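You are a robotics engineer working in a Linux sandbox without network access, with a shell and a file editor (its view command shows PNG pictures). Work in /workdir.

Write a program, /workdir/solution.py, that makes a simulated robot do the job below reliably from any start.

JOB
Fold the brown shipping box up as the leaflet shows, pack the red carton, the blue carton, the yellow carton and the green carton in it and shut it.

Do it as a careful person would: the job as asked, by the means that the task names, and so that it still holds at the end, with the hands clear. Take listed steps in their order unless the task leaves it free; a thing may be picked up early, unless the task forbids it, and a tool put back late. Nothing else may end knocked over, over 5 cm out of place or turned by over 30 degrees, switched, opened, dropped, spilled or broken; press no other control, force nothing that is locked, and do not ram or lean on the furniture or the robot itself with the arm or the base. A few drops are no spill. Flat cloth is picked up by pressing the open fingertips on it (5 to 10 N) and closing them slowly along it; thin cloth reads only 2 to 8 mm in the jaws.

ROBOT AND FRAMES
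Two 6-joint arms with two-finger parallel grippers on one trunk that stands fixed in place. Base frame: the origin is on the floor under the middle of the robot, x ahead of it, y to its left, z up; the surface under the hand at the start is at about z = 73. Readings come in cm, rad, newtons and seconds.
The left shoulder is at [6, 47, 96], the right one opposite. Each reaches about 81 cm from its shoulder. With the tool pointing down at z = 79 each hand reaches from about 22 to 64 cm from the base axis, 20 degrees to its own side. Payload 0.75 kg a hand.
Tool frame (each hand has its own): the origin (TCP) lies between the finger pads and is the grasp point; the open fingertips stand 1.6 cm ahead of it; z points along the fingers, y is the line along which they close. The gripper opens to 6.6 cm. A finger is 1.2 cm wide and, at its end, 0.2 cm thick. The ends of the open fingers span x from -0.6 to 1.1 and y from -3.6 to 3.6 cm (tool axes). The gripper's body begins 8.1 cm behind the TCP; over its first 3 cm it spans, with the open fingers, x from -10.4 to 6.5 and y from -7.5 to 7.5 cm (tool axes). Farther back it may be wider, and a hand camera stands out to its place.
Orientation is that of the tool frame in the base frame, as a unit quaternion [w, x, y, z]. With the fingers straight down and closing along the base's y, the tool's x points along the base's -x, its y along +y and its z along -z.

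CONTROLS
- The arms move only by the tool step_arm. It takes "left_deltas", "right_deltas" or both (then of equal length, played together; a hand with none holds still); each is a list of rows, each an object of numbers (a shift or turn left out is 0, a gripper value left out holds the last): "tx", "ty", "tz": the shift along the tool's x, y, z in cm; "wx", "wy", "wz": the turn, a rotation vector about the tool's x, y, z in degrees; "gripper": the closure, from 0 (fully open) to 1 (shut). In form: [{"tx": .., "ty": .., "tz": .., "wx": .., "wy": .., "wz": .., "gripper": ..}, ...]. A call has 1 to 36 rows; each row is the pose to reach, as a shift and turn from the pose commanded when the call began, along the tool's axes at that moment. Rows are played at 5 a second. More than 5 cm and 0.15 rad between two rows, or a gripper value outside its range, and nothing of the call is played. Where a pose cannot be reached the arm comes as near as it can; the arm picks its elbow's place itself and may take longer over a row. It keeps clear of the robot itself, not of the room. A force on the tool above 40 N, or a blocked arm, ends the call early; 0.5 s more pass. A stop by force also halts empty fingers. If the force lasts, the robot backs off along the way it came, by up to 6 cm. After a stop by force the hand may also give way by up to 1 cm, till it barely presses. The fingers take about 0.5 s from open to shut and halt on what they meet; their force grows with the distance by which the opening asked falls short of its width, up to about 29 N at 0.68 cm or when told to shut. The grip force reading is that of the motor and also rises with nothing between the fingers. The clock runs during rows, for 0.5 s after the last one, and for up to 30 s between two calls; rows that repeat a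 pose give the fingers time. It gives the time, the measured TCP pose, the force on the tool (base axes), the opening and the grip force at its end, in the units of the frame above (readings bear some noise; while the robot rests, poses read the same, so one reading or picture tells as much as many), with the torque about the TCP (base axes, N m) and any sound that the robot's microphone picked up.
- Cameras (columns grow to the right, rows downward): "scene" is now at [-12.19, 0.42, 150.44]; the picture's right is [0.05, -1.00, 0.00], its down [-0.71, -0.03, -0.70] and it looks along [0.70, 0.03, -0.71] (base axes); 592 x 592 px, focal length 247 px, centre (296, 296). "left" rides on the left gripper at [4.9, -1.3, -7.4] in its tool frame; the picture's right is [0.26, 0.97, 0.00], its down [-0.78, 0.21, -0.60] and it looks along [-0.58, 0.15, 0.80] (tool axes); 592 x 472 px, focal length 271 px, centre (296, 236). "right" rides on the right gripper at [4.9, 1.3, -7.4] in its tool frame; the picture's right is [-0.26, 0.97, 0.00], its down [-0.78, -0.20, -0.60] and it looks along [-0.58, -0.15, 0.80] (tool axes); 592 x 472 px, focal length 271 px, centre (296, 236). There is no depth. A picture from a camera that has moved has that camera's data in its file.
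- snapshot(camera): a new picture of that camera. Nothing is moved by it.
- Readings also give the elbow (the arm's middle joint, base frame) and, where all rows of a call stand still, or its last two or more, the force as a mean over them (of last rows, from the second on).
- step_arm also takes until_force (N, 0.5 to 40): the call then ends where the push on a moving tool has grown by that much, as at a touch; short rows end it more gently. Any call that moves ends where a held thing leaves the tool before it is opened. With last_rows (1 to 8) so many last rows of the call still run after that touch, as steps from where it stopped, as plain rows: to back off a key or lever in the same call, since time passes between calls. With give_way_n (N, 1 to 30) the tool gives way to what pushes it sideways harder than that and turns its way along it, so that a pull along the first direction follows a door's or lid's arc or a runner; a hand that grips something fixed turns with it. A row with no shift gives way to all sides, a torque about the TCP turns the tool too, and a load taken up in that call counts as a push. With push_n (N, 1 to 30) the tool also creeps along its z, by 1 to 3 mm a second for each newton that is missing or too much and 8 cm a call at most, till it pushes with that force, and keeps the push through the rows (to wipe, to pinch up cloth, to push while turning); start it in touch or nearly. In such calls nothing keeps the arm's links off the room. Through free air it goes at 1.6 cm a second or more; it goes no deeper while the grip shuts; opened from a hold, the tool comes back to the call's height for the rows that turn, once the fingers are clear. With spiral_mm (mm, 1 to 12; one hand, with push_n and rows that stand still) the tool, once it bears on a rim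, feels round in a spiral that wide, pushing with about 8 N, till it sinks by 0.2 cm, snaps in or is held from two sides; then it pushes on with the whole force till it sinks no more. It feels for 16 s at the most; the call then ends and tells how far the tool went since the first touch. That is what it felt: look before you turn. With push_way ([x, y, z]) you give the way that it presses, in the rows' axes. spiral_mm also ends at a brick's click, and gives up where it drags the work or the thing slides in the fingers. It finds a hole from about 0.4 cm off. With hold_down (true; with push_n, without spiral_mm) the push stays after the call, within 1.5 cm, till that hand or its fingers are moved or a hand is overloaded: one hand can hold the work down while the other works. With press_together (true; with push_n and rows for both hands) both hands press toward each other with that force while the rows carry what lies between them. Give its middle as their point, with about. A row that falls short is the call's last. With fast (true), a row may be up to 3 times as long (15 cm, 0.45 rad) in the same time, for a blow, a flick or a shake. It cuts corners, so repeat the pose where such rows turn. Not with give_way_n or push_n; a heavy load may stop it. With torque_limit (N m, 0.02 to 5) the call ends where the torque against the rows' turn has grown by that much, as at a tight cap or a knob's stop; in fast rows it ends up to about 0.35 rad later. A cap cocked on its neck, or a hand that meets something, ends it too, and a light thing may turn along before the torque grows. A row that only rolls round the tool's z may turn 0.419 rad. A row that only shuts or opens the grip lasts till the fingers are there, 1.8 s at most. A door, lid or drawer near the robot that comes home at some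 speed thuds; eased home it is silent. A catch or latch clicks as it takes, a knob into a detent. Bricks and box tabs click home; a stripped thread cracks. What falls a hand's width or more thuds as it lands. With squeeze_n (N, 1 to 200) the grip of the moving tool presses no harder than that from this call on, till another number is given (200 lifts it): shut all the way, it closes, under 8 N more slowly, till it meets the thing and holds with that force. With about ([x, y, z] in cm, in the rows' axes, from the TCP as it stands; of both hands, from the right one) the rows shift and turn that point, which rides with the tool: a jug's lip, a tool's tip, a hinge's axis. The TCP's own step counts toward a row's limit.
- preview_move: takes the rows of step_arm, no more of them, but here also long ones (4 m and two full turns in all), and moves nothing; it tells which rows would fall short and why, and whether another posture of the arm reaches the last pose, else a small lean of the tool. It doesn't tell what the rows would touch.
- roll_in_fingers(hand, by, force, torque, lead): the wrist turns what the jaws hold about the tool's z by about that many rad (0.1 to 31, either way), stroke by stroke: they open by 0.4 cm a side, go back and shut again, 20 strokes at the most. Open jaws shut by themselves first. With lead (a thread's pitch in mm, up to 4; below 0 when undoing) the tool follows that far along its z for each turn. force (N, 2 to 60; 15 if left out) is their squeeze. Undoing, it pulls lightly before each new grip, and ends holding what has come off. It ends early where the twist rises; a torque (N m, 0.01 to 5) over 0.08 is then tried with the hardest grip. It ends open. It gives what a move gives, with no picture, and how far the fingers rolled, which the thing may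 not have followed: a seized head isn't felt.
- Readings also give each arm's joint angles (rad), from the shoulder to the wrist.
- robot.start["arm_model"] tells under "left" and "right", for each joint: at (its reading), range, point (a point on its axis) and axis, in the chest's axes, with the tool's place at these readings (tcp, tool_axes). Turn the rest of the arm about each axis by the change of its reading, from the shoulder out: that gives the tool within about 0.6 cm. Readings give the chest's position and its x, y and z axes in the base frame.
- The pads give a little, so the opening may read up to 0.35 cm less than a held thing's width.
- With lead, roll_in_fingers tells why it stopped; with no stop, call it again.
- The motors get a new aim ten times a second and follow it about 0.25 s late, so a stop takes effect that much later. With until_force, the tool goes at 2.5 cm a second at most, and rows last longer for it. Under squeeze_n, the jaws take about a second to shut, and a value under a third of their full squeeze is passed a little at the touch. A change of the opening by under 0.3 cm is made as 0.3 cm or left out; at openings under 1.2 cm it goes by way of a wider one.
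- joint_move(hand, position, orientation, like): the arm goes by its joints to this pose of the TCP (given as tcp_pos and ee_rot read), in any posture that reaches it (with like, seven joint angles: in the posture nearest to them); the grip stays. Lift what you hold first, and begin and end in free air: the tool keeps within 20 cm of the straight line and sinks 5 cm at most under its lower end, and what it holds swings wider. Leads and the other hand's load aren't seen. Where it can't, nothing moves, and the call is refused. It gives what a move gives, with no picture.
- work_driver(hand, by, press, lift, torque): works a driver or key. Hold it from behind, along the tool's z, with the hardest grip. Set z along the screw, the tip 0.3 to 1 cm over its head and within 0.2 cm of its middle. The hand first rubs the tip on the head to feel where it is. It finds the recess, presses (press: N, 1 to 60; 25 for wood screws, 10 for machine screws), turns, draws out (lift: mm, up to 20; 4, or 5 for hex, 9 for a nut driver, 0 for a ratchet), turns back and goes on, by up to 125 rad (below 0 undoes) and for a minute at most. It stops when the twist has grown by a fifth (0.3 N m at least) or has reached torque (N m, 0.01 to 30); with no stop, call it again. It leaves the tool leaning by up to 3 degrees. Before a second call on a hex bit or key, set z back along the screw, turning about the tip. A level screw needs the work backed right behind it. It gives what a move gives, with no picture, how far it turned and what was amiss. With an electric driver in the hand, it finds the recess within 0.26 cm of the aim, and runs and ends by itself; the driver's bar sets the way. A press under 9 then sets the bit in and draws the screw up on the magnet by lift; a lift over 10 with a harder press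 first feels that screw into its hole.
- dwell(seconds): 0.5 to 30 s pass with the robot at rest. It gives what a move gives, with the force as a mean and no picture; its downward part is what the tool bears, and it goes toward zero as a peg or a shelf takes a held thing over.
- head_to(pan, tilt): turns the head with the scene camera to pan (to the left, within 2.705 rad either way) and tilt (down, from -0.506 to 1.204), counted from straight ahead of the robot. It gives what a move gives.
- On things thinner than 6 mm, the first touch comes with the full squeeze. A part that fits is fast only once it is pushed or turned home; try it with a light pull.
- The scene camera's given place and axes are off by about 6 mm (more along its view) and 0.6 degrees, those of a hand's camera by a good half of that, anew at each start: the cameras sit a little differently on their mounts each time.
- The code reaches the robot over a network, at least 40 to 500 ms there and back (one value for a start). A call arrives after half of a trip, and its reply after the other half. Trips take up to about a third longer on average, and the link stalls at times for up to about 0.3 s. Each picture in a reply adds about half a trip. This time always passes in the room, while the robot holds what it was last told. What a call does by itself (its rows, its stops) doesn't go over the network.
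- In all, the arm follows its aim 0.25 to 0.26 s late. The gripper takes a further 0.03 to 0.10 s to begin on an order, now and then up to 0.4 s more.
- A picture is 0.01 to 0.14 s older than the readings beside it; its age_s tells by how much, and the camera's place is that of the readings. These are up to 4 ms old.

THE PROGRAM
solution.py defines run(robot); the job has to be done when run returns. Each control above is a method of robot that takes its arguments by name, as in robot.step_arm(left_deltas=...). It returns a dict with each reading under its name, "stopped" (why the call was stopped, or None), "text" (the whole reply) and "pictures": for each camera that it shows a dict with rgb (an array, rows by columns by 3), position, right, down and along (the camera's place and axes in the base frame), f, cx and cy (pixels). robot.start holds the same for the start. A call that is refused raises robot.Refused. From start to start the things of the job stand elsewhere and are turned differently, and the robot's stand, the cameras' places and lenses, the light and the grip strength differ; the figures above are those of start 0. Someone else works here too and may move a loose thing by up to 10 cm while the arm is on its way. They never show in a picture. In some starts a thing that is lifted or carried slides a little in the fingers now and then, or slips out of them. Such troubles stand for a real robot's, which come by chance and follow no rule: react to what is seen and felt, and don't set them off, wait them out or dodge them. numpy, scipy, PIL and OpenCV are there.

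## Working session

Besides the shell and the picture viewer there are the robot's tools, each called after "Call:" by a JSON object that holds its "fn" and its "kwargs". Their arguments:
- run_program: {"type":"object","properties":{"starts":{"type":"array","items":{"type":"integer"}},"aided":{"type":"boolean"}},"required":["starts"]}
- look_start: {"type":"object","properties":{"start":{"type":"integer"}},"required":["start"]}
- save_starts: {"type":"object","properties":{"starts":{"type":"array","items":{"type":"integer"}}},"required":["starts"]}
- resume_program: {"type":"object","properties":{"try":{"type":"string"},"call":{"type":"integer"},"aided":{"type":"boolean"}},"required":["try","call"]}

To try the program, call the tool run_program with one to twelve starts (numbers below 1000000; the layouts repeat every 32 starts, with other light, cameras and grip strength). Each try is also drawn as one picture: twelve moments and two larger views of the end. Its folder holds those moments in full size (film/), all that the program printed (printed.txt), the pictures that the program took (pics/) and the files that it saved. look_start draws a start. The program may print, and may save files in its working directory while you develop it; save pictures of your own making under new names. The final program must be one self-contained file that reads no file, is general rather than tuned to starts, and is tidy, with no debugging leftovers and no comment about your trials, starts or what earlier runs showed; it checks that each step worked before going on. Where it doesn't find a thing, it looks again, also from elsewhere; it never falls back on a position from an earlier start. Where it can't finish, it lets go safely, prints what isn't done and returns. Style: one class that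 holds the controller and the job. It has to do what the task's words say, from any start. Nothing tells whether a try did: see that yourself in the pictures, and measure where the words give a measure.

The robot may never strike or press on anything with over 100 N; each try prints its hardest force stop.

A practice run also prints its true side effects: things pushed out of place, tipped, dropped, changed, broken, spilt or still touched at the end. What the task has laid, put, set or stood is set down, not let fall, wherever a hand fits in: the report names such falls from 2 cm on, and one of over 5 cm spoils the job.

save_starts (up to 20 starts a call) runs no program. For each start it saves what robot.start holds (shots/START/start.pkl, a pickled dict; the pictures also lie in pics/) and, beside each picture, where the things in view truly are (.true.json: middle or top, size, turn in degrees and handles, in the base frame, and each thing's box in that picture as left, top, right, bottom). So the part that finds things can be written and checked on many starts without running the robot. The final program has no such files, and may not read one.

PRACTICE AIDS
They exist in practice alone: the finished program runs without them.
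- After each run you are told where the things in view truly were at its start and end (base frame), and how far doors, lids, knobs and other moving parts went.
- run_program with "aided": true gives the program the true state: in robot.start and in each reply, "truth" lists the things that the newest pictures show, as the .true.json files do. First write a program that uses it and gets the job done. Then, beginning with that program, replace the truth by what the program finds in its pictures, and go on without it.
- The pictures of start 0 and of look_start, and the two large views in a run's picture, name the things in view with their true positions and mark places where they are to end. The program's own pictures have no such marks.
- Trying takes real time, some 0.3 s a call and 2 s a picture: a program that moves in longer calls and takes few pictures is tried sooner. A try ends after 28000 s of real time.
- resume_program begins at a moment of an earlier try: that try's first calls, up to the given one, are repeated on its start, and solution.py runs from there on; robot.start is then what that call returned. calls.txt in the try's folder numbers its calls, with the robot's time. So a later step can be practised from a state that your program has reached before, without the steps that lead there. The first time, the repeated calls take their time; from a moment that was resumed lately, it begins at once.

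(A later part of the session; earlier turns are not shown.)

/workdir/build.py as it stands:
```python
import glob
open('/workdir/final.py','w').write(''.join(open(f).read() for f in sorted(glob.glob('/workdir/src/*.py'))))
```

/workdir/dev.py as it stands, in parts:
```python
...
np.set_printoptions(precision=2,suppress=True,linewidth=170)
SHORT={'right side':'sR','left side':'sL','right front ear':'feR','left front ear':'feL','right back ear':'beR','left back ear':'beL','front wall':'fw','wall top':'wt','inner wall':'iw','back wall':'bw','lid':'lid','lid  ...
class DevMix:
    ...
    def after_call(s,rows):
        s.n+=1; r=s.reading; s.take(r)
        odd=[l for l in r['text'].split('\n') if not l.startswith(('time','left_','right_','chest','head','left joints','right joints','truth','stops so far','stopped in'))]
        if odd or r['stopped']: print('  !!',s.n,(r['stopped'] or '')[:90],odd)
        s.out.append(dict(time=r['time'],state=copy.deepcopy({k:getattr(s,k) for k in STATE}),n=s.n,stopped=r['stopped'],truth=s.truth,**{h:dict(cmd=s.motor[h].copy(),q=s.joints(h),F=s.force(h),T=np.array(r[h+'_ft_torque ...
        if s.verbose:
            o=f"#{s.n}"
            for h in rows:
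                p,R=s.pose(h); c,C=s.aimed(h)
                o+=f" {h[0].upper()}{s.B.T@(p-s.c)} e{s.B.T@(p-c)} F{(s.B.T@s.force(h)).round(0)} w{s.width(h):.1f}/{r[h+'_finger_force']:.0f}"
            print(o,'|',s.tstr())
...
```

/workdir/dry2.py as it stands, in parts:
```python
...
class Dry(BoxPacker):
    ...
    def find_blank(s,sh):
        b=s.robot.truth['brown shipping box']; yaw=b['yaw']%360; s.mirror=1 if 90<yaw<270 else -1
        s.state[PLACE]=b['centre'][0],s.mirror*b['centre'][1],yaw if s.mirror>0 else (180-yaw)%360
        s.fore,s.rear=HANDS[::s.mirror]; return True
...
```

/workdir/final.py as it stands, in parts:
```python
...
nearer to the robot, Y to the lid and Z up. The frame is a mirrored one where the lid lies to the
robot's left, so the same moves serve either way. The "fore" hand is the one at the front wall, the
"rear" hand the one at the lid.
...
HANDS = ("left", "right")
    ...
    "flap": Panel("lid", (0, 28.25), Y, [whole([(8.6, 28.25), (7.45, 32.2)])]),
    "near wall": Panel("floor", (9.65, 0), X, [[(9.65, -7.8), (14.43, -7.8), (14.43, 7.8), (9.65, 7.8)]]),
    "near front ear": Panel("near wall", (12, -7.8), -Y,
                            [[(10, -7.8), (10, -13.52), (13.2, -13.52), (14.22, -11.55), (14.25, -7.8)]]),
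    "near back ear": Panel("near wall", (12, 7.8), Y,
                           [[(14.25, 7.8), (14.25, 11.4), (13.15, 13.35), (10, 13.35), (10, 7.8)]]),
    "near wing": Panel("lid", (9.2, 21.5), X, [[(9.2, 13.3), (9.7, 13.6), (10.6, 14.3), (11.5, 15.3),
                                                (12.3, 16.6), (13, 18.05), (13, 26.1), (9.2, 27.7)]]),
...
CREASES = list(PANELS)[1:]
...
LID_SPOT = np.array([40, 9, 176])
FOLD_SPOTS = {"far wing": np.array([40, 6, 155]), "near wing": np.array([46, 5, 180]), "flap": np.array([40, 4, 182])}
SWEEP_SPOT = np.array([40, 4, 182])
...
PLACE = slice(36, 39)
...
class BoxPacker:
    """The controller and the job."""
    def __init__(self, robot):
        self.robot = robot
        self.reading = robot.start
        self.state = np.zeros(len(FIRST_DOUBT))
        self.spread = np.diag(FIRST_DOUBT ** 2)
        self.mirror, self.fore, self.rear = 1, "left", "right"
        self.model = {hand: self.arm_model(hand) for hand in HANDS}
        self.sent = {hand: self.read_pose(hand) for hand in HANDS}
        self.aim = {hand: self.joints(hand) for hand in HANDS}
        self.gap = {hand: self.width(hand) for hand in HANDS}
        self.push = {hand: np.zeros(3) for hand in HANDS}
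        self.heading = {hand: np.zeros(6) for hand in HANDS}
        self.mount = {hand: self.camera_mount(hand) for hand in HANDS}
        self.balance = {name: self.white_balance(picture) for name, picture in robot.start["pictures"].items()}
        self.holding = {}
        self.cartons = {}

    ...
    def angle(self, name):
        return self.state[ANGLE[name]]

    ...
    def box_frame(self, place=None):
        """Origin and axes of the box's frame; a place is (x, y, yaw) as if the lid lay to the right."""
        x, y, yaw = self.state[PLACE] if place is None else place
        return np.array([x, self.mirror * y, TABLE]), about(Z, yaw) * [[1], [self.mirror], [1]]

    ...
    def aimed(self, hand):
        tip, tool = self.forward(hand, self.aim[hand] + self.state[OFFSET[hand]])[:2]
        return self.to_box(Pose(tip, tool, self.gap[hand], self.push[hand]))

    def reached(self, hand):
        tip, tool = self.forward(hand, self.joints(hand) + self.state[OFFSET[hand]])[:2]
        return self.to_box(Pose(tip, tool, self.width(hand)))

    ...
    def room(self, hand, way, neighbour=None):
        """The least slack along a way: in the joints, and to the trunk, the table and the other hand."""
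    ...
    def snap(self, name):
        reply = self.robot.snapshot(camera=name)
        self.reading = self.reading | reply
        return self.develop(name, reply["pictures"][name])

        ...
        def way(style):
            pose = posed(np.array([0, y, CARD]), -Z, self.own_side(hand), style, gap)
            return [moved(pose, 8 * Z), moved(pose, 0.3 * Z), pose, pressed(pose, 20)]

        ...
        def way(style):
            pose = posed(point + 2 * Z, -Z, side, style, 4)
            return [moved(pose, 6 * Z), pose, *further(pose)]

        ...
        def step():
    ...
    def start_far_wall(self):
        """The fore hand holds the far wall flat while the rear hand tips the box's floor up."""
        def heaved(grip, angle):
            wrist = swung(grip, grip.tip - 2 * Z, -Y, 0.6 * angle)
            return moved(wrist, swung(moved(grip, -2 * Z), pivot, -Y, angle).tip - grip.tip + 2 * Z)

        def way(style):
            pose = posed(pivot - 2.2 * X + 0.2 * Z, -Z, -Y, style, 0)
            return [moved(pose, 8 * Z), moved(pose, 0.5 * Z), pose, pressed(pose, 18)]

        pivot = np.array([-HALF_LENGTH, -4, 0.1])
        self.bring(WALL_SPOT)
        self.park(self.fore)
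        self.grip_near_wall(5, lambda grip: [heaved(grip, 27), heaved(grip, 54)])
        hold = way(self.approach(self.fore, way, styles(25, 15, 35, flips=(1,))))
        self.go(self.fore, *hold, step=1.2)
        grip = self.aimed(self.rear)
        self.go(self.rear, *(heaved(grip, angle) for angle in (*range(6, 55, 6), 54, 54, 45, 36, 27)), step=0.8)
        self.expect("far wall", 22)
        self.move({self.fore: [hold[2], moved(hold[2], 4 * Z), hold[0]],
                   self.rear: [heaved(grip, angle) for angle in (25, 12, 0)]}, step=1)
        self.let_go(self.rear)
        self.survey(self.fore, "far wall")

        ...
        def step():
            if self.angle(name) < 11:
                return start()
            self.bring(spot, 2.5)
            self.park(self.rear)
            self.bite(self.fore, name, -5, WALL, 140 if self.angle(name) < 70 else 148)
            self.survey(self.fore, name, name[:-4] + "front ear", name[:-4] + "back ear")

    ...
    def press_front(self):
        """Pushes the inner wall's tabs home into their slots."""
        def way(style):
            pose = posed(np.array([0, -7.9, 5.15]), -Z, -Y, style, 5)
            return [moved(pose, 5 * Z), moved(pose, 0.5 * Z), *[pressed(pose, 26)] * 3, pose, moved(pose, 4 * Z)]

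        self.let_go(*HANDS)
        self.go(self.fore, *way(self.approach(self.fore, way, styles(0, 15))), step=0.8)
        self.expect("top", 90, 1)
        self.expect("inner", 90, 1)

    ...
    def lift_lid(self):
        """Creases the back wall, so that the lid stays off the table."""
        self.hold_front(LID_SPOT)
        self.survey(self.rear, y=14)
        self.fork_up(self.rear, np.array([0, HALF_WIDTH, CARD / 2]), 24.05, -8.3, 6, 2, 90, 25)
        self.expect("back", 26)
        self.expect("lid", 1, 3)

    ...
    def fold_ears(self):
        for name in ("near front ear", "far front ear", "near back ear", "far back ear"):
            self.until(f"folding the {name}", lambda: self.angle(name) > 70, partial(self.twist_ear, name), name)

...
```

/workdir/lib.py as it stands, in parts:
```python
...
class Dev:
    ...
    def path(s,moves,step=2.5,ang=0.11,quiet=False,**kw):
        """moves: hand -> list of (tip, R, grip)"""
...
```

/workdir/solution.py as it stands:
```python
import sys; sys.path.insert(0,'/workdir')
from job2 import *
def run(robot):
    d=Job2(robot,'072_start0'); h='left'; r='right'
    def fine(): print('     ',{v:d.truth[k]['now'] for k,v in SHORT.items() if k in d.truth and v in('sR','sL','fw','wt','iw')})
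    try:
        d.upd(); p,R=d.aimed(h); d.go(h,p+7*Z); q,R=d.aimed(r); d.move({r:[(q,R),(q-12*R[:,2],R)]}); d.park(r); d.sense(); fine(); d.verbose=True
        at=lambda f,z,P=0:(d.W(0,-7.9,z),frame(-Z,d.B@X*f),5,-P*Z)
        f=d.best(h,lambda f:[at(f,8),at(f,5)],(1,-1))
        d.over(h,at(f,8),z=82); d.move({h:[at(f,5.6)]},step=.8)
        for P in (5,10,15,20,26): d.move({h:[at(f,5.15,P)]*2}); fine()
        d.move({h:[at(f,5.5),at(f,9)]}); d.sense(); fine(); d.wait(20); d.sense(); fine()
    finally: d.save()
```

```bash
cd /workdir && cat > wrap.py <<'E'
"""Development wrapper: logs estimates against the truth, saves checkpoints."""
import copy,pickle,sys,time,traceback,os
import numpy as np
import final
from final import *
np.set_printoptions(precision=2,suppress=True,linewidth=200)
SH={'near wall':'nW','far wall':'fW','near front ear':'nfe','far front ear':'ffe','near back ear':'nbe','far back ear':'fbe','front':'fr','top':'top','inner':'in','back':'bk','lid':'lid','flap':'flap','near wing':'nwg','far wing':'fwg'}
def tname(name,m):
    side={'near':'right','far':'left'} if m>0 else {'near':'left','far':'right'}
    w=name.split()
    if w[0] in side: return side[w[0]]+' '+{'wall':'side','wing':'lid wing'}.get(w[1],' '.join(w[1:]))
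    return {'front':'front wall','top':'wall top','inner':'inner wall','back':'back wall','lid':'lid','flap':'lid flap'}[name]
class Proxy:
    def __init__(s,robot,d): s.robot=robot; s.d=d; s.start=robot.start; s.Refused=robot.Refused
    def __getattr__(s,name):
        f=getattr(s.robot,name)
        def call(**k):
            s.d.n+=1; r=f(**k); s.d.after(name,k,r); return r
        return call
SKIP=('robot','out','marks','file','depth','shots','stop_at')
class Dev(BoxPacker):
    def __init__(s,robot,src=None):
        s.n=0; s.truth={}; s.marks={}; s.out={}; s.file=open('log.txt','w',buffering=1); s.depth=0; s.stage=0; s.stop_at=None; s.newest={}
        if robot.start['time']>.1:
            old=pickle.load(open(f'/workdir/runs/{src}/marks.pkl','rb'))
            n=max(k for k,v in old['out'].items() if v['time']<=robot.start['time']+.02)
            s.marks={k:v for k,v in old['marks'].items() if k<=n}; s.out={k:v for k,v in old['out'].items() if k<=n}
            s.__dict__.update(copy.deepcopy(s.marks[n])); s.robot=Proxy(robot,s); s.say(f'resumed {src} at {n} stage {s.stage}')
        else:
            s.take(robot.start); BoxPacker.__init__(s,Proxy(robot,s))
    def say(s,*a): print(*a); print(*a,file=s.file)
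    def note(s,*a): print(' '*s.depth+' '.join(map(str,a)),file=s.file)
    def mark(s):
        s.reading={k:v for k,v in s.reading.items() if k not in('pictures','truth','arm_model')}
        s.marks[s.n]=copy.deepcopy({k:v for k,v in s.__dict__.items() if k not in SKIP and not callable(v)})
    def take(s,r):
        s.newest={t['name'].replace('brown shipping box','').strip() or 'box':t for t in r.get('truth') or []}
        s.truth.update(s.newest)
    def tplace(s):
        b=s.truth['box']; return np.array([b['centre'][0],s.mirror*b['centre'][1],(b['yaw'] if s.mirror>0 else 180-b['yaw'])%360])
    def tangle(s,k): return s.truth.get(tname(k,s.mirror),{}).get('now',np.nan)
    def tstr(s):
        if 'box' not in s.truth: return ''
        return f"{s.tplace()} t{s.truth['box']['tilt']} "+' '.join(f"{SH[k]}={s.tangle(k):.0f}{'' if tname(k,s.mirror) in s.newest else '?'}" for k in CREASES if abs(s.tangle(k))>=1.5)
    def estr(s):
        if 'box' not in s.truth: return f'{s.state[PLACE]} '+' '.join(f'{SH[k]}={s.angle(k):.0f}' for k in CREASES if abs(s.angle(k))>=1.5)
        return f"err {s.state[PLACE]-s.tplace()} "+' '.join(f"{SH[k]}={s.angle(k):.0f}/{s.tangle(k):.0f}" for k in CREASES if abs(s.angle(k)-s.tangle(k))>2.5)
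    def after(s,name,k,r):
        s.take(r); o=f'#{s.n} '
        s.out[s.n]=dict(time=r['time'] if 'time' in r else np.nan,name=name,truth=s.newest,reading={a:b for a,b in r.items() if a not in('pictures','truth','text')},
                        args={a:b for a,b in k.items() if 'deltas' not in a})
        odd=[l for l in r['text'].split('\n') if l and not l.startswith(('time','left_','right_','chest','head','left joints','right joints','truth','stops so far','stopped in'))]
        if name=='snapshot': o+='snap '+k['camera']; odd=[]
        else:
            old=s.reading; s.reading=r
            for h in HANDS:
                if h+'_deltas' in k:
                    p=s.reached(h); o+=f"{h[0].upper()}{len(k[h+'_deltas'])} {p.tip} e{p.tip-s.aimed(h).tip} F{(np.array(r[h+'_contact_force'])@s.box_frame()[1]).round(0)} w{p.gap:.1f}/{r[h+'_finger_force']:.0f} "
            s.reading=old
        s.note(o,'|',s.tstr())
        if odd or r.get('stopped'): s.note('  !!',s.n,(r.get('stopped') or '')[:150],odd)
    def play(s,*a,**k): s.mark(); return BoxPacker.play(s,*a,**k)
    def snap(s,*a): s.mark(); return BoxPacker.snap(s,*a)
    def wait(s,*a): s.mark(); return BoxPacker.wait(s,*a)
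    def match_box(s,shot,state):
        f=BoxPacker.match_box(s,shot,state); s.note(f'  fit {shot.name} {f.support}/{f.conflict} d{f.state[PLACE]-s.state[PLACE]} dq{abs(f.state[:12]-s.state[:12]).max()*57.3:.2f}'); return f
    def accept(s,f): BoxPacker.accept(s,f); s.note('  ->',s.estr())
    def choose(s,hand,way,options,enough=.2,neighbour=None):
        o=BoxPacker.choose(s,hand,way,options,enough,neighbour)
        if not isinstance(o,Pose): s.note('  option',o,round(s.room(hand,way(o),neighbour),2))
        return o
    def spot_carton(s,shot,name):
        o,p=BoxPacker.spot_carton(s,shot,name); t=s.truth.get(name+' carton')
        if p is not None: s.note(f'  {name} {o:.2f} {p}',*([f"true {t['centre']} {t['yaw']} t{t['tilt']}"] if t else []))
        return o,p
    def until(s,aim,done,step,*a,**k):
        def step2():
            if s.stop_at and s.stop_at in aim: raise KeyboardInterrupt
            s.say(f'{s.n} {aim} | {s.estr()}')
            try: step()
            except RuntimeError as e: s.note('TROUBLE',e,[f.name for f in traceback.extract_tb(e.__traceback__) if f.name not in('traced','step2')]); raise
        return BoxPacker.until(s,aim,done,step2,*a,**k)
    def stages(s):
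        def staged(k,name,f):
            def g():
                s.stage=k
                if s.stop_at==name: raise KeyboardInterrupt
                s.say(f"== {s.n} {name} t={s.reading['time']:.0f} real {time.time()-s.t0:.0f} | {s.tstr()}"); f()
            return name,g
        return [staged(k,*st) for k,st in enumerate(BoxPacker.stages(s))][s.stage:]
    def save(s): s.mark(); pickle.dump(dict(marks=s.marks,out=s.out),open('marks.pkl','wb'))
def trace(name):
    f=getattr(BoxPacker,name)
    def traced(s,*a,**k):
        s.note('>',name,*[x for x in a if isinstance(x,(str,int,float,np.ndarray))]); s.depth+=1
        try: return f(s,*a,**k)
        finally: s.depth-=1
    setattr(Dev,name,traced)
for name in vars(BoxPacker):
    if name in 'survey approach hold_down grip_wall slide drag carry bite pinch start_near_wall start_far_wall twist_ear fork_up crease_front roll_front press_front lift_lid fold_in_air overfold_wing move_carton find_cartons stand_lid_up survey_lid tuck_lid let_go free_place'.split(): trace(name)
def run(robot,src=None,stop=None,do=None):
    d=Dev(robot,src); d.stop_at=stop; d.t0=time.time()
    try: (do or Dev.work)(d)
    except KeyboardInterrupt: pass
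    except Exception: d.say(traceback.format_exc())
    finally: d.say(f'end {d.n} real {time.time()-d.t0:.0f} | {d.tstr()} | {d.estr()}'); d.save()
E
cat > sol.sh <<'E'
#!/bin/bash
cd /workdir; python3 build.py
printf "import sys; sys.path.insert(0,'/workdir')\nimport wrap\ndef run(robot): wrap.run(robot,$1)\n" > solution.py
E
chmod +x sol.sh; ./sol.sh "stop='raising the side walls'"; cat solution.py
```

```text
import sys; sys.path.insert(0,'/workdir')
import wrap
def run(robot): wrap.run(robot,stop='raising the side walls')
```

Call:
{"fn": "run_program", "kwargs": {"starts": [0,7], "aided": true}}

```text
start 0: the program ran to its end; ended at 158 s after 64 calls; force stops 0; side effects: none; picture: runs/074_start0/film.png
truly, at the start (base frame, cm): brown shipping box middle [43.1, 3.1, 73.1], turned 161.0 degrees; red carton middle [51.0, 33.5, 74.2], turned -124.0 degrees; brown shipping box inside top [43.1, 3.0, 73.3], turned 161.0 degrees; blue carton middle [40.9, 43.4, 74.2], turned 110.0 degrees; yellow carton middle [37.6, -35.3, 73.9], turned 110.0 degrees; green carton middle [61.9, -40.6, 74.1], turned -74.0 degrees; brown shipping box lid middle [36.3, -16.4, 73.1], turned to 0.0 degrees (shut 90.0, open 0.0); brown shipping box back wall middle [39.6, -6.9, 73.1], turned to -0.0 degrees (shut 90.0, open 0.0); brown shipping box left lid wing middle [46.6, -20.3, 73.1], turned to 0.0 degrees (shut 90.0, open 0.0); brown shipping box right front ear middle [35.3, 17.2, 73.1], turned to -0.0 degrees (shut 90.0, open 0.0); brown shipping box lid flap middle [33.1, -25.4, 73.1], turned to 0.0 degrees (shut 90.0, open 0.0); brown shipping box left back ear middle [51.0, -10.8, 73.1], turned to 0.0 degrees (shut 90.0, open 0.0);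 brown shipping box right lid wing middle [25.8, -13.0, 73.1], turned to 0.0 degrees (shut 90.0, open 0.0); brown shipping box wall top middle [47.5, 15.7, 73.1], turned to -0.0 degrees (shut 90.0, open 0.0); brown shipping box front wall middle [46.6, 13.1, 73.1], turned to -0.0 degrees (shut 90.0, open 0.0); brown shipping box inner wall middle [48.4, 18.2, 73.1], turned to -0.0 degrees (shut 90.0, open 0.0)
truly, at the end (base frame, cm): brown shipping box middle [43.1, 3.1, 73.1], turned 161.0 degrees; red carton middle [51.0, 33.5, 74.2], turned -124.0 degrees; brown shipping box inside top [43.1, 3.0, 73.3], turned 161.0 degrees; blue carton middle [40.9, 43.4, 74.2], turned 110.0 degrees; yellow carton middle [36.3, -44.7, 73.9], turned 108.0 degrees; green carton middle [52.1, -45.0, 74.1], turned -76.0 degrees; brown shipping box lid flap middle [33.1, -25.4, 73.1], turned to 0.0 degrees (shut 90.0, open 0.0); brown shipping box right front ear middle [35.3, 17.2, 73.1], turned to -0.0 degrees (shut 90.0, open 0.0); brown shipping box lid middle [36.3, -16.4, 73.1], turned to 0.0 degrees (shut 90.0, open 0.0); brown shipping box right lid wing middle [25.8, -13.0, 73.1], turned to 0.0 degrees (shut 90.0, open 0.0); brown shipping box left lid wing middle [46.6, -20.3, 73.1], turned to 0.0 degrees (shut 90.0, open 0.0); brown shipping box inner wall middle [48.4, 18.2, 73.1], turned to -0.0 degrees (shut 90.0, open 0.0); brown shipping box wall top middle [47.5, 15.7, 73.1], turned to -0.0 degrees (shut 90.0, open 0.0); brown shipping box front wall middle [46.6, 13.1, 73.1], turned to -0.0 degrees (shut 90.0, open 0.0); brown shipping box right side middle [31.7, 7.1, 73.1], turned to 0.0 degrees (shut 90.0, open 0.0); brown shipping box back wall middle [39.6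, -6.9, 73.1], turned to -0.0 degrees (shut 90.0, open 0.0)
truly, parts that move: brown shipping box lid turns from 90 (shut) to 0 (open) degrees: 0 at the start, 0 to 0 on the way, 0 at the end; brown shipping box back wall turns from 90 (shut) to 0 (open) degrees: -0 at the start, -0 to -0 on the way, -0 at the end; brown shipping box left lid wing turns from 90 (shut) to 0 (open) degrees: 0 at the start, 0 to 0 on the way, 0 at the end; brown shipping box right front ear turns from 90 (shut) to 0 (open) degrees: -0 at the start, -0 to -0 on the way, -0 at the end; brown shipping box lid flap turns from 90 (shut) to 0 (open) degrees: 0 at the start, 0 to 0 on the way, 0 at the end; brown shipping box left back ear turns from 90 (shut) to 0 (open) degrees: 0 at the start, 0 to 0 on the way, 0 at the end; brown shipping box right lid wing turns from 90 (shut) to 0 (open) degrees: 0 at the start, 0 to 0 on the way, 0 at the end; brown shipping box wall top turns from 90 (shut) to 0 (open) degrees: -0 at the start, -0 to -0 on the way, -0 at the end
== 0 finding the box t=0 real 0 | [ 43.1   3.1 161. ] t0 
== 27 making room t=86 real 106 | [ 43.1   3.1 161. ] t0 
34 moving the green carton aside | err [-0.55  0.55  0.11] 
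49 moving the yellow carton aside | err [-0.55  0.55  0.11] 
end 64 real 199 | [ 43.1   3.1 161. ] t0  | err [-0.55  0.55  0.11]

start 7: the program ran to its end; ended at 147 s after 64 calls; force stops 0; side effects: none; picture: runs/074_start7/film.png
truly, at the start (base frame, cm): brown shipping box middle [45.7, -7.8, 73.1], turned 27.0 degrees; red carton middle [31.6, 29.3, 74.2], turned -46.0 degrees; brown shipping box inside top [45.6, -7.7, 73.3], turned 27.0 degrees; blue carton middle [34.7, 38.7, 74.2], turned -82.0 degrees; yellow carton middle [38.9, -38.3, 73.9], turned -171.0 degrees; green carton middle [68.1, -29.0, 74.1], turned 176.0 degrees; brown shipping box left front ear middle [39.9, -22.9, 73.1], turned to -0.0 degrees (shut 90.0, open 0.0); brown shipping box left side middle [34.9, -13.3, 73.1], turned to 0.0 degrees (shut 90.0, open 0.0); brown shipping box lid middle [36.2, 10.5, 73.1], turned to -0.0 degrees (shut 90.0, open 0.0); brown shipping box lid flap middle [31.9, 19.1, 73.1], turned to 0.0 degrees (shut 90.0, open 0.0); brown shipping box left lid wing middle [26.3, 5.8, 73.1], turned to 0.0 degrees (shut 90.0, open 0.0); brown shipping box front wall middle [50.5, -17.2, 73.1], turned to -0.0 degrees (shut 90.0, open 0.0); brown shipping box back wall middle [40.8, 1.6, 73.1], turned to -0.0 degrees (shut 90.0, open 0.0); brown shipping box right lid wing middle [45.9, 15.9, 73.1], turned to 0.0 degrees (shut 90.0, open 0.0); brown shipping box wall top middle [51.8, -19.7, 73.1], turned to -0.0 degrees (shut 90.0, open 0.0); brown shipping box inner wall middle [53.0, -22.1, 73.1], turned to 0.0 degrees (shut 90.0, open 0.0)
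truly, at the end (base frame, cm): brown shipping box middle [45.7, -7.8, 73.1], turned 27.0 degrees; red carton middle [46.1, 44.0, 74.2], turned -48.0 degrees; brown shipping box inside top [45.6, -7.7, 73.3], turned 27.0 degrees; blue carton middle [34.7, 38.7, 74.2], turned -82.0 degrees; yellow carton middle [38.9, -38.3, 73.9], turned -171.0 degrees; green carton middle [51.9, -36.1, 74.1], turned 174.0 degrees; brown shipping box lid flap middle [31.9, 19.1, 73.1], turned to 0.0 degrees (shut 90.0, open 0.0); brown shipping box left front ear middle [39.9, -22.9, 73.1], turned to -0.0 degrees (shut 90.0, open 0.0); brown shipping box left side middle [34.9, -13.3, 73.1], turned to 0.0 degrees (shut 90.0, open 0.0); brown shipping box lid middle [36.2, 10.5, 73.1], turned to -0.0 degrees (shut 90.0, open 0.0); brown shipping box right lid wing middle [45.9, 15.9, 73.1], turned to 0.0 degrees (shut 90.0, open 0.0); brown shipping box inner wall middle [53.0, -22.1, 73.1], turned to 0.0 degrees (shut 90.0, open 0.0); brown shipping box wall top middle [51.8, -19.7, 73.1], turned to -0.0 degrees (shut 90.0, open 0.0); brown shipping box front wall middle [50.5, -17.2, 73.1], turned to -0.0 degrees (shut 90.0, open 0.0); brown shipping box left lid wing middle [26.3, 5.8, 73.1], turned to 0.0 degrees (shut 90.0, open 0.0); brown shipping box left back ear middle [30.2, -4.0, 73.1], turned to 0.0 degrees (shut 90.0, open 0.0)
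truly, parts that move: brown shipping box left front ear turns from 90 (shut) to 0 (open) degrees: -0 at the start, -0 to -0 on the way, -0 at the end; brown shipping box left side turns from 90 (shut) to 0 (open) degrees: 0 at the start, 0 to 0 on the way, 0 at the end; brown shipping box lid turns from 90 (shut) to 0 (open) degrees: -0 at the start, -0 to -0 on the way, -0 at the end; brown shipping box lid flap turns from 90 (shut) to 0 (open) degrees: 0 at the start, 0 to 0 on the way, 0 at the end; brown shipping box left lid wing turns from 90 (shut) to 0 (open) degrees: 0 at the start, 0 to 0 on the way, 0 at the end; brown shipping box front wall turns from 90 (shut) to 0 (open) degrees: -0 at the start, -0 to -0 on the way, -0 at the end; brown shipping box back wall turns from 90 (shut) to 0 (open) degrees: -0 at the start, -0 to -0 on the way, -0 at the end; brown shipping box right lid wing turns from 90 (shut) to 0 (open) degrees: 0 at the start, 0 to 0 on the way, 0 at the end
== 0 finding the box t=0 real 0 | [45.7 -7.8 27. ] t0 
== 27 making room t=83 real 97 | [ 45.7   7.8 153. ] t0 
34 moving the green carton aside | err [ 0.11  0.18 -0.17] 
49 moving the red carton aside | err [ 0.11  0.18 -0.17] 
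end 64 real 181 | [ 45.7   7.8 153. ] t0  | err [ 0.11  0.18 -0.17]
```

```bash
ls -la --time-style=full-iso /workdir/runs/07[45]*/log.txt
```

```text
-rw-r--r-- 1 agent agent 7959 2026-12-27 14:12:17.532152886 +0000 /workdir/runs/074_start0/log.txt
-rw-r--r-- 1 agent agent 7920 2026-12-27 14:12:00.240153663 +0000 /workdir/runs/074_start7/log.txt
```

```bash
cd /workdir && cat runs/074_start0/log.txt | cut -c1-170; ls -la --time-style=full-iso runs/074_start0/pics | grep png | cut -c40- | head -12; cat runs/074_start0/calls.txt | head -30
```

```text
== 0 finding the box t=0 real 0 | [ 43.1   3.1 161. ] t0 
  -> err [ -43.1   -3.1 -161. ] 
  -> err [ -43.1   -3.1 -161. ] 
  fit scene 309/0 d[0.99 0.01 0.69] dq0.00
  -> err [-1.11 -0.09 -0.31] 
#1 R12 [-0.61 37.87 19.44] e[-0.02 -0.07  0.44] F[-3. -4.  1.] w6.6/0  | [ 43.1   3.1 161. ] t0 
#2 L10 [ 0.45 -1.96 25.92] e[ 0.11  0.01 -0.03] F[ 8. -3. -2.] w6.6/0  | [ 43.1   3.1 161. ] t0 
#3 snap left | [ 43.1   3.1 161. ] t0 
  -> err [-1.11 -0.09 -0.31] 
  fit left 159/0 d[ 0.21 -0.34  0.04] dq4.48
  -> err [-0.9  -0.44 -0.27] 
#4 L33 [ 0.96 -3.57 24.01] e[-0.01 -0.08 -0.05] F[-8.  5.  2.] w6.6/0  | [ 43.1   3.1 161. ] t0 
#5 snap left | [ 43.1   3.1 161. ] t0 
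  -> err [-0.9  -0.44 -0.27] 
  fit left 227/0 d[ 0.06  0.15 -0.09] dq0.52
  -> err [-0.84 -0.29 -0.36] 
#6 L33 [ 0.39 -8.05 16.95] e[ 0.06 -0.09  0.01] F[-0. -0.  2.] w6.6/0  | [ 43.1   3.1 161. ] t0 
#7 snap left | [ 43.1   3.1 161. ] t0 
  -> err [-0.83 -0.27 -0.37] 
  fit left 126/0 d[-0.15  0.46  0.08] dq0.46
  -> err [-0.98  0.19 -0.29] 
#8 L24 [  2.13 -11.24  19.28] e[ 0.07 -0.01  0.04] F[-8.  2.  0.] w6.6/0  | [ 43.1   3.1 161. ] t0 
#9 snap left | [ 43.1   3.1 161. ] t0 
  -> err [-0.96  0.21 -0.3 ] 
  fit left 189/0 d[ 0.46  0.09 -0.31] dq0.78
  -> err [-0.5   0.29 -0.61] 
#10 L24 [ -2.86 -10.7   19.16] e[-0.01 -0.08  0.06] F[ 9. -0. -1.] w6.6/0  | [ 43.1   3.1 161. ] t0 
#11 snap left | [ 43.1   3.1 161. ] t0 
  -> err [-0.5   0.3  -0.62] 
  fit left 153/0 d[-0.19  0.16  0.08] dq0.44
  -> err [-0.68  0.46 -0.53] 
#12 L28 [ 7.   -0.15 18.25] e[-0.02 -0.08 -0.15] F[-5.  5. -1.] w6.6/0  | [ 43.1   3.1 161. ] t0 
#13 snap left | [ 43.1   3.1 161. ] t0 
  -> err [-0.68  0.46 -0.53] 
  fit left 128/4 d[-0.01  0.09 -0.1 ] dq0.28
  -> err [-0.69  0.56 -0.63] 
#14 L10 [ 21.51 -23.37  19.17] e[-0.03  0.1   0.17] F[-5.  1.  0.] w6.6/0  | [ 43.1   3.1 161. ] t0 
#15 R15 [-0.93 15.52 26.07] e[0.05 0.07 0.04] F[ 5.  7. -3.] w6.6/0  | [ 43.1   3.1 161. ] t0 
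#16 snap right | [ 43.1   3.1 161. ] t0 
  -> err [-0.69  0.56 -0.63] 
  fit right 195/1 d[0.21 0.18 0.21] dq3.37
  -> err [-0.48  0.74 -0.42] 
#17 R23 [ 1.08 17.51 24.28] e[0.09 0.11 0.13] F[-1. -7.  1.] w6.6/0  | [ 43.1   3.1 161. ] t0 
#18 snap right | [ 43.1   3.1 161. ] t0 
  -> err [-0.48  0.74 -0.42] 
  fit right 217/7 d[0.31 0.26 0.37] dq2.99
  -> err [-0.18  1.   -0.06] 
#19 R33 [ 0.43 21.98 17.57] e[-0.02 -0.01  0.54] F[-2. -5. -0.] w6.6/0  | [ 43.1   3.1 161. ] t0 
#20 snap right | [ 43.1   3.1 161. ] t0 
  -> err [-0.18  1.   -0.05] 
  fit right 80/10 d[-0.25 -0.29  0.09] dq0.93
  -> err [-0.42  0.71  0.03] 
#21 R24 [ 1.93 25.26 19.81] e[-0.06  0.    0.45] F[-0.  0. -4.] w6.6/0  | [ 43.1   3.1 161. ] t0 
#22 snap right | [ 43.1   3.1 161. ] t0 
  -> err [-0.43  0.7   0.03] 
  fit right 192/8 d[-0.13 -0.13 -0.08] dq0.35
  -> err [-0.55  0.58 -0.04] 
#23 R14 [-6.61 21.52 19.04] e[-0.01 -0.02  0.15] F[ 7.  6. -0.] w6.6/0  | [ 43.1   3.1 161. ] t0 
#24 snap right | [ 43.1   3.1 161. ] t0 
  -> err [-0.55  0.58 -0.04] 
  fit right 189/15 d[0.09 0.06 0.2 ] dq0.32
  -> err [-0.46  0.63  0.16] 
#25 R17 [ 6.89 14.1  18.44] e[-0.09  0.12 -0.06] F[1. 3. 1.] w6.6/0  | [ 43.1   3.1 161. ] t0 
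#26 snap right | [ 43.1   3.1 161. ] t0 
  -> err [-0.46  0.63  0.16] 
  fit right 158/1 d[-0.08 -0.09 -0.05] dq0.14
  -> err [-0.55  0.55  0.11] 
#27 R9 [ 0.11 38.49 19.37] e[ 0.09 -0.25  0.37] F[-3. -4.  1.] w6.6/0  | [ 43.1   3.1 161. ] t0 
== 27 making room t=86 real 106 | [ 43.1   3.1 161. ] t0 
> find_cartons
 #28 snap scene | [ 43.1   3.1 161. ] t0 
   red 0.81 [50.06 33.38 45.3 ] true [51.0, 33.5, 74.2] -124.0 t0
   blue 0.85 [ 40.27  43.14 108.73] true [40.9, 43.4, 74.2] 110.0 t0
   yellow 0.93 [ 37.21 -34.58 109.29] true [37.6, -35.3, 73.9] 110.0 t0
 #29 L10 [ 10.15 -28.89  23.86] e[ 0.06 -0.02 -0.12] F[ 6.  1. -2.] w6.6/0  | [ 43.1   3.1 161. ] t0 
 #30 snap left | [ 43.1   3.1 161. ] t0 
 #31 L11 [ 21.35 -23.68  19.28] e[-0.03  0.03  0.28] F[-5.  1.  0.] w6.6/0  | [ 43.1   3.1 161. ] t0 
 #32 R15 [-11.98  36.14  24.12] e[-0.04 -0.1   0.06] F[ 6.  3. -2.] w6.6/0  | [ 43.1   3.1 161. ] t0 
 #33 snap right | [ 43.1   3.1 161. ] t0 
   green 0.98 [ 61.8  -39.93 106.24] true [61.9, -40.6, 74.1] -74.0 t0
 #34 R15 [ 0.01 38.67 19.43] e[-0.   -0.06  0.43] F[-4. -5.  0.] w6.6/0  | [ 43.1   3.1 161. ] t0 
34 moving the green carton aside | err [-0.55  0.55  0.11] 
> free_place green
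 #35 snap scene | [ 43.1   3.1 161. ] t0 
 #36 R15 [-13.99  46.37  25.99] e[-0.    0.02 -0.03] F[ 6.  2. -2.] w6.6/0  | [ 43.1   3.1 161. ] t0 
 #37 snap right | [ 43.1   3.1 161. ] t0 
   yellow 0.86 [ 37.42 -34.6  109.4 ] true [37.6, -35.3, 73.9] 110.0 t0
   green 0.94 [ 61.97 -39.93 104.62] true [61.9, -40.6, 74.1] -74.0 t0
> move_carton green [ 52. -44.] [104.62 154.62  54.62]
   option ((0, 0, 1), np.float64(104.62093322295419)) 0.17
 #38 R9 [-32.13  34.69   9.4 ] e[ 0.35 -0.26 -0.3 ] F[9. 5. 0.] w4.9/0  | [ 43.1   3.1 161. ] t0 
 #39 snap right | [ 43.1   3.1 161. ] t0 
   green 0.94 [ 61.67 -39.6  106.59] true [61.9, -40.6, 74.1] -74.0 t0
   option ((0, 0, 1), np.float64(104.62093322295419)) 0.18
 #40 R2 [-31.73  34.51   8.96] e[ 0.36 -0.21 -0.74] F[-11.  -5.  -1.] w4.9/0  | [ 43.1   3.1 161. ] t0 
 #41 R5 [-31.8   34.45   0.45] e[ 0.29 -0.27 -0.25] F[-1. -1.  2.] w4.9/0  | [ 43.1   3.1 161. ] t0 
 #42 R1 [-31.74  34.36   0.34] e[ 0.34 -0.37 -0.36] F[6. 3. 3.] w2.7/17  | [ 43.1   3.1 161. ] t0 
 #43 R2 [-31.69  34.38   3.29] e[ 0.39 -0.35 -0.61] F[-1. -1. -2.] w2.7/17  | [ 43.1   3.1 161. ] t0 
 #44 R10 [-24.16  41.75   3.7 ] e[ 0.2  -0.27 -0.2 ] F[-6. -3. -2.] w2.7/17  | [ 43.1   3.1 161. ] t0 
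 #45 R3 [-24.13  41.82   0.44] e[ 0.23 -0.2  -0.16] F[-1.  0.  3.] w2.7/17  | [ 43.1   3.1 161. ] t0 
 #46 R1 [-24.07  41.85   0.3 ] e[ 0.29 -0.18 -0.3 ] F[2. 0. 2.] w5.0/0  | [ 43.1   3.1 161. ] t0 
 #47 R5 [-24.16  41.97   9.39] e[ 0.2  -0.05 -0.31] F[ 2.  0. -3.] w5.0/0  | [ 43.1   3.1 161. ] t0 
 #48 snap right | [ 43.1   3.1 161. ] t0 
   green 0.94 [ 52.05 -44.18 103.94] true [52.1, -45.0, 74.1] -76.0 t0
 #49 R21 [-0.05 38.6  19.37] e[-0.06 -0.14  0.37] F[-4. -5.  0.] w6.6/0  | [ 43.1   3.1 161. ] t0 
49 moving the yellow carton aside | err [-0.55  0.55  0.11] 
> free_place yellow
 #50 snap scene | [ 43.1   3.1 161. ] t0 
 #51 R15 [-13.96  46.23  26.08] e[ 0.03 -0.12  0.05] F[ 6.  1. -2.] w6.6/0  | [ 43.1   3.1 161. ] t0 
 #52 snap right | [ 43.1   3.1 161. ] t0 
   yellow 0.85 [ 37.5  -34.6  108.95] true [37.6, -35.3, 73.9] 110.0 t0
   green 0.94 [ 52.24 -44.29 103.93] true [52.1, -45.0, 74.1] -76.0 t0
> move_carton yellow [ 36. -44.] [108.95 158.95  58.95]
   option ((0, 0, 1), np.float64(108.95237532967965)) 0.43
 #53 R8 [-7.63 37.68  9.95] e[-0.03 -0.14  0.25] F[-1. -1.  3.] w5.6/0  | [ 43.1   3.1 161. ] t0 
 #54 snap right | [ 43.1   3.1 161. ] t0 
   yellow 0.90 [ 37.49 -34.67 109.2 ] true [37.6, -35.3, 73.9] 110.0 t0
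   option ((0, 0, 1), np.float64(108.95237532967965)) 0.43
 #55 R2 [-7.54 37.71  9.91] e[ 0.07 -0.18  0.21] F[-1. -0.  1.] w5.6/0  | [ 43.1   3.1 161. ] t0 
 #56 R5 [-7.59 37.7   0.97] e[ 0.01 -0.2   0.27] F[-1. -1.  2.] w5.6/0  | [ 43.1   3.1 161. ] t0 
 #57 R1 [-7.45 37.68  0.76] e[ 0.16 -0.22  0.06] F[1. 0. 2.] w3.3/14  | [ 43.1   3.1 161. ] t0 
 #58 R2 [-7.65 37.56  3.99] e[-0.04 -0.34  0.09] F[ 1.  1. -4.] w3.3/14  | [ 43.1   3.1 161. ] t0 
 #59 R8 [-9.33 46.88  4.25] e[-0.11 -0.32  0.35] F[-5. -2. -2.] w3.3/14  | [ 43.1   3.1 161. ] t0 
 #60 R3 [-9.15 46.99  0.85] e[ 0.07 -0.21  0.25] F[-2.  0.  2.] w3.3/14  | [ 43.1   3.1 161. ] t0 
 #61 R1 [-9.23 46.96  0.74] e[-0.01 -0.24  0.14] F[-1.  1.  2.] w5.6/0  | [ 43.1   3.1 161. ] t0 
 #62 R5 [-9.27 46.91  9.91] e[-0.05 -0.29  0.21] F[-0. -0. -3.] w5.6/0  | [ 43.1   3.1 161. ] t0 
 #63 snap right | [ 43.1   3.1 161. ] t0 
   yellow 0.91 [ 36.19 -43.97 108.12] true [36.3, -44.7, 73.9] 108.0 t0
 #64 R21 [-0.09 38.73 19.4 ] e[-0.11 -0.    0.4 ] F[-1.  1. -4.] w6.6/0  | [ 43.1   3.1 161. ] t0 
end 64 real 199 | [ 43.1   3.1 161. ] t0  | err [-0.55  0.55  0.11] 
-01 00:00:00.000000000 +0000 000_left.png
-01 00:00:00.000000000 +0000 000_right.png
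-01 00:00:00.000000000 +0000 000_scene.png
-01 00:00:00.000000000 +0000 004_left.png
-01 00:00:00.000000000 +0000 007_left.png
-01 00:00:00.000000000 +0000 010_left.png
-01 00:00:00.000000000 +0000 013_left.png
-01 00:00:00.000000000 +0000 016_left.png
-01 00:00:00.000000000 +0000 019_left.png
-01 00:00:00.000000000 +0000 023_right.png
-01 00:00:00.000000000 +0000 026_right.png
-01 00:00:00.000000000 +0000 029_right.png
1 4.0 s step_arm
2 7.0 s step_arm
3 7.2 s snapshot
4 15.4 s step_arm
5 15.7 s snapshot
6 23.8 s step_arm
7 24.1 s snapshot
8 30.2 s step_arm
9 30.6 s snapshot
10 36.8 s step_arm
11 37.1 s snapshot
12 44.3 s step_arm
13 44.6 s snapshot
14 47.9 s step_arm
15 51.9 s step_arm
16 52.2 s snapshot
17 58.2 s step_arm
18 58.5 s snapshot
19 66.7 s step_arm
20 67.0 s snapshot
21 73.3 s step_arm
22 73.7 s snapshot
23 77.8 s step_arm
24 78.1 s snapshot
25 82.9 s step_arm
26 83.2 s snapshot
27 86.4 s step_arm
28 86.7 s snapshot
29 89.9 s step_arm
30 90.3 s snapshot
```

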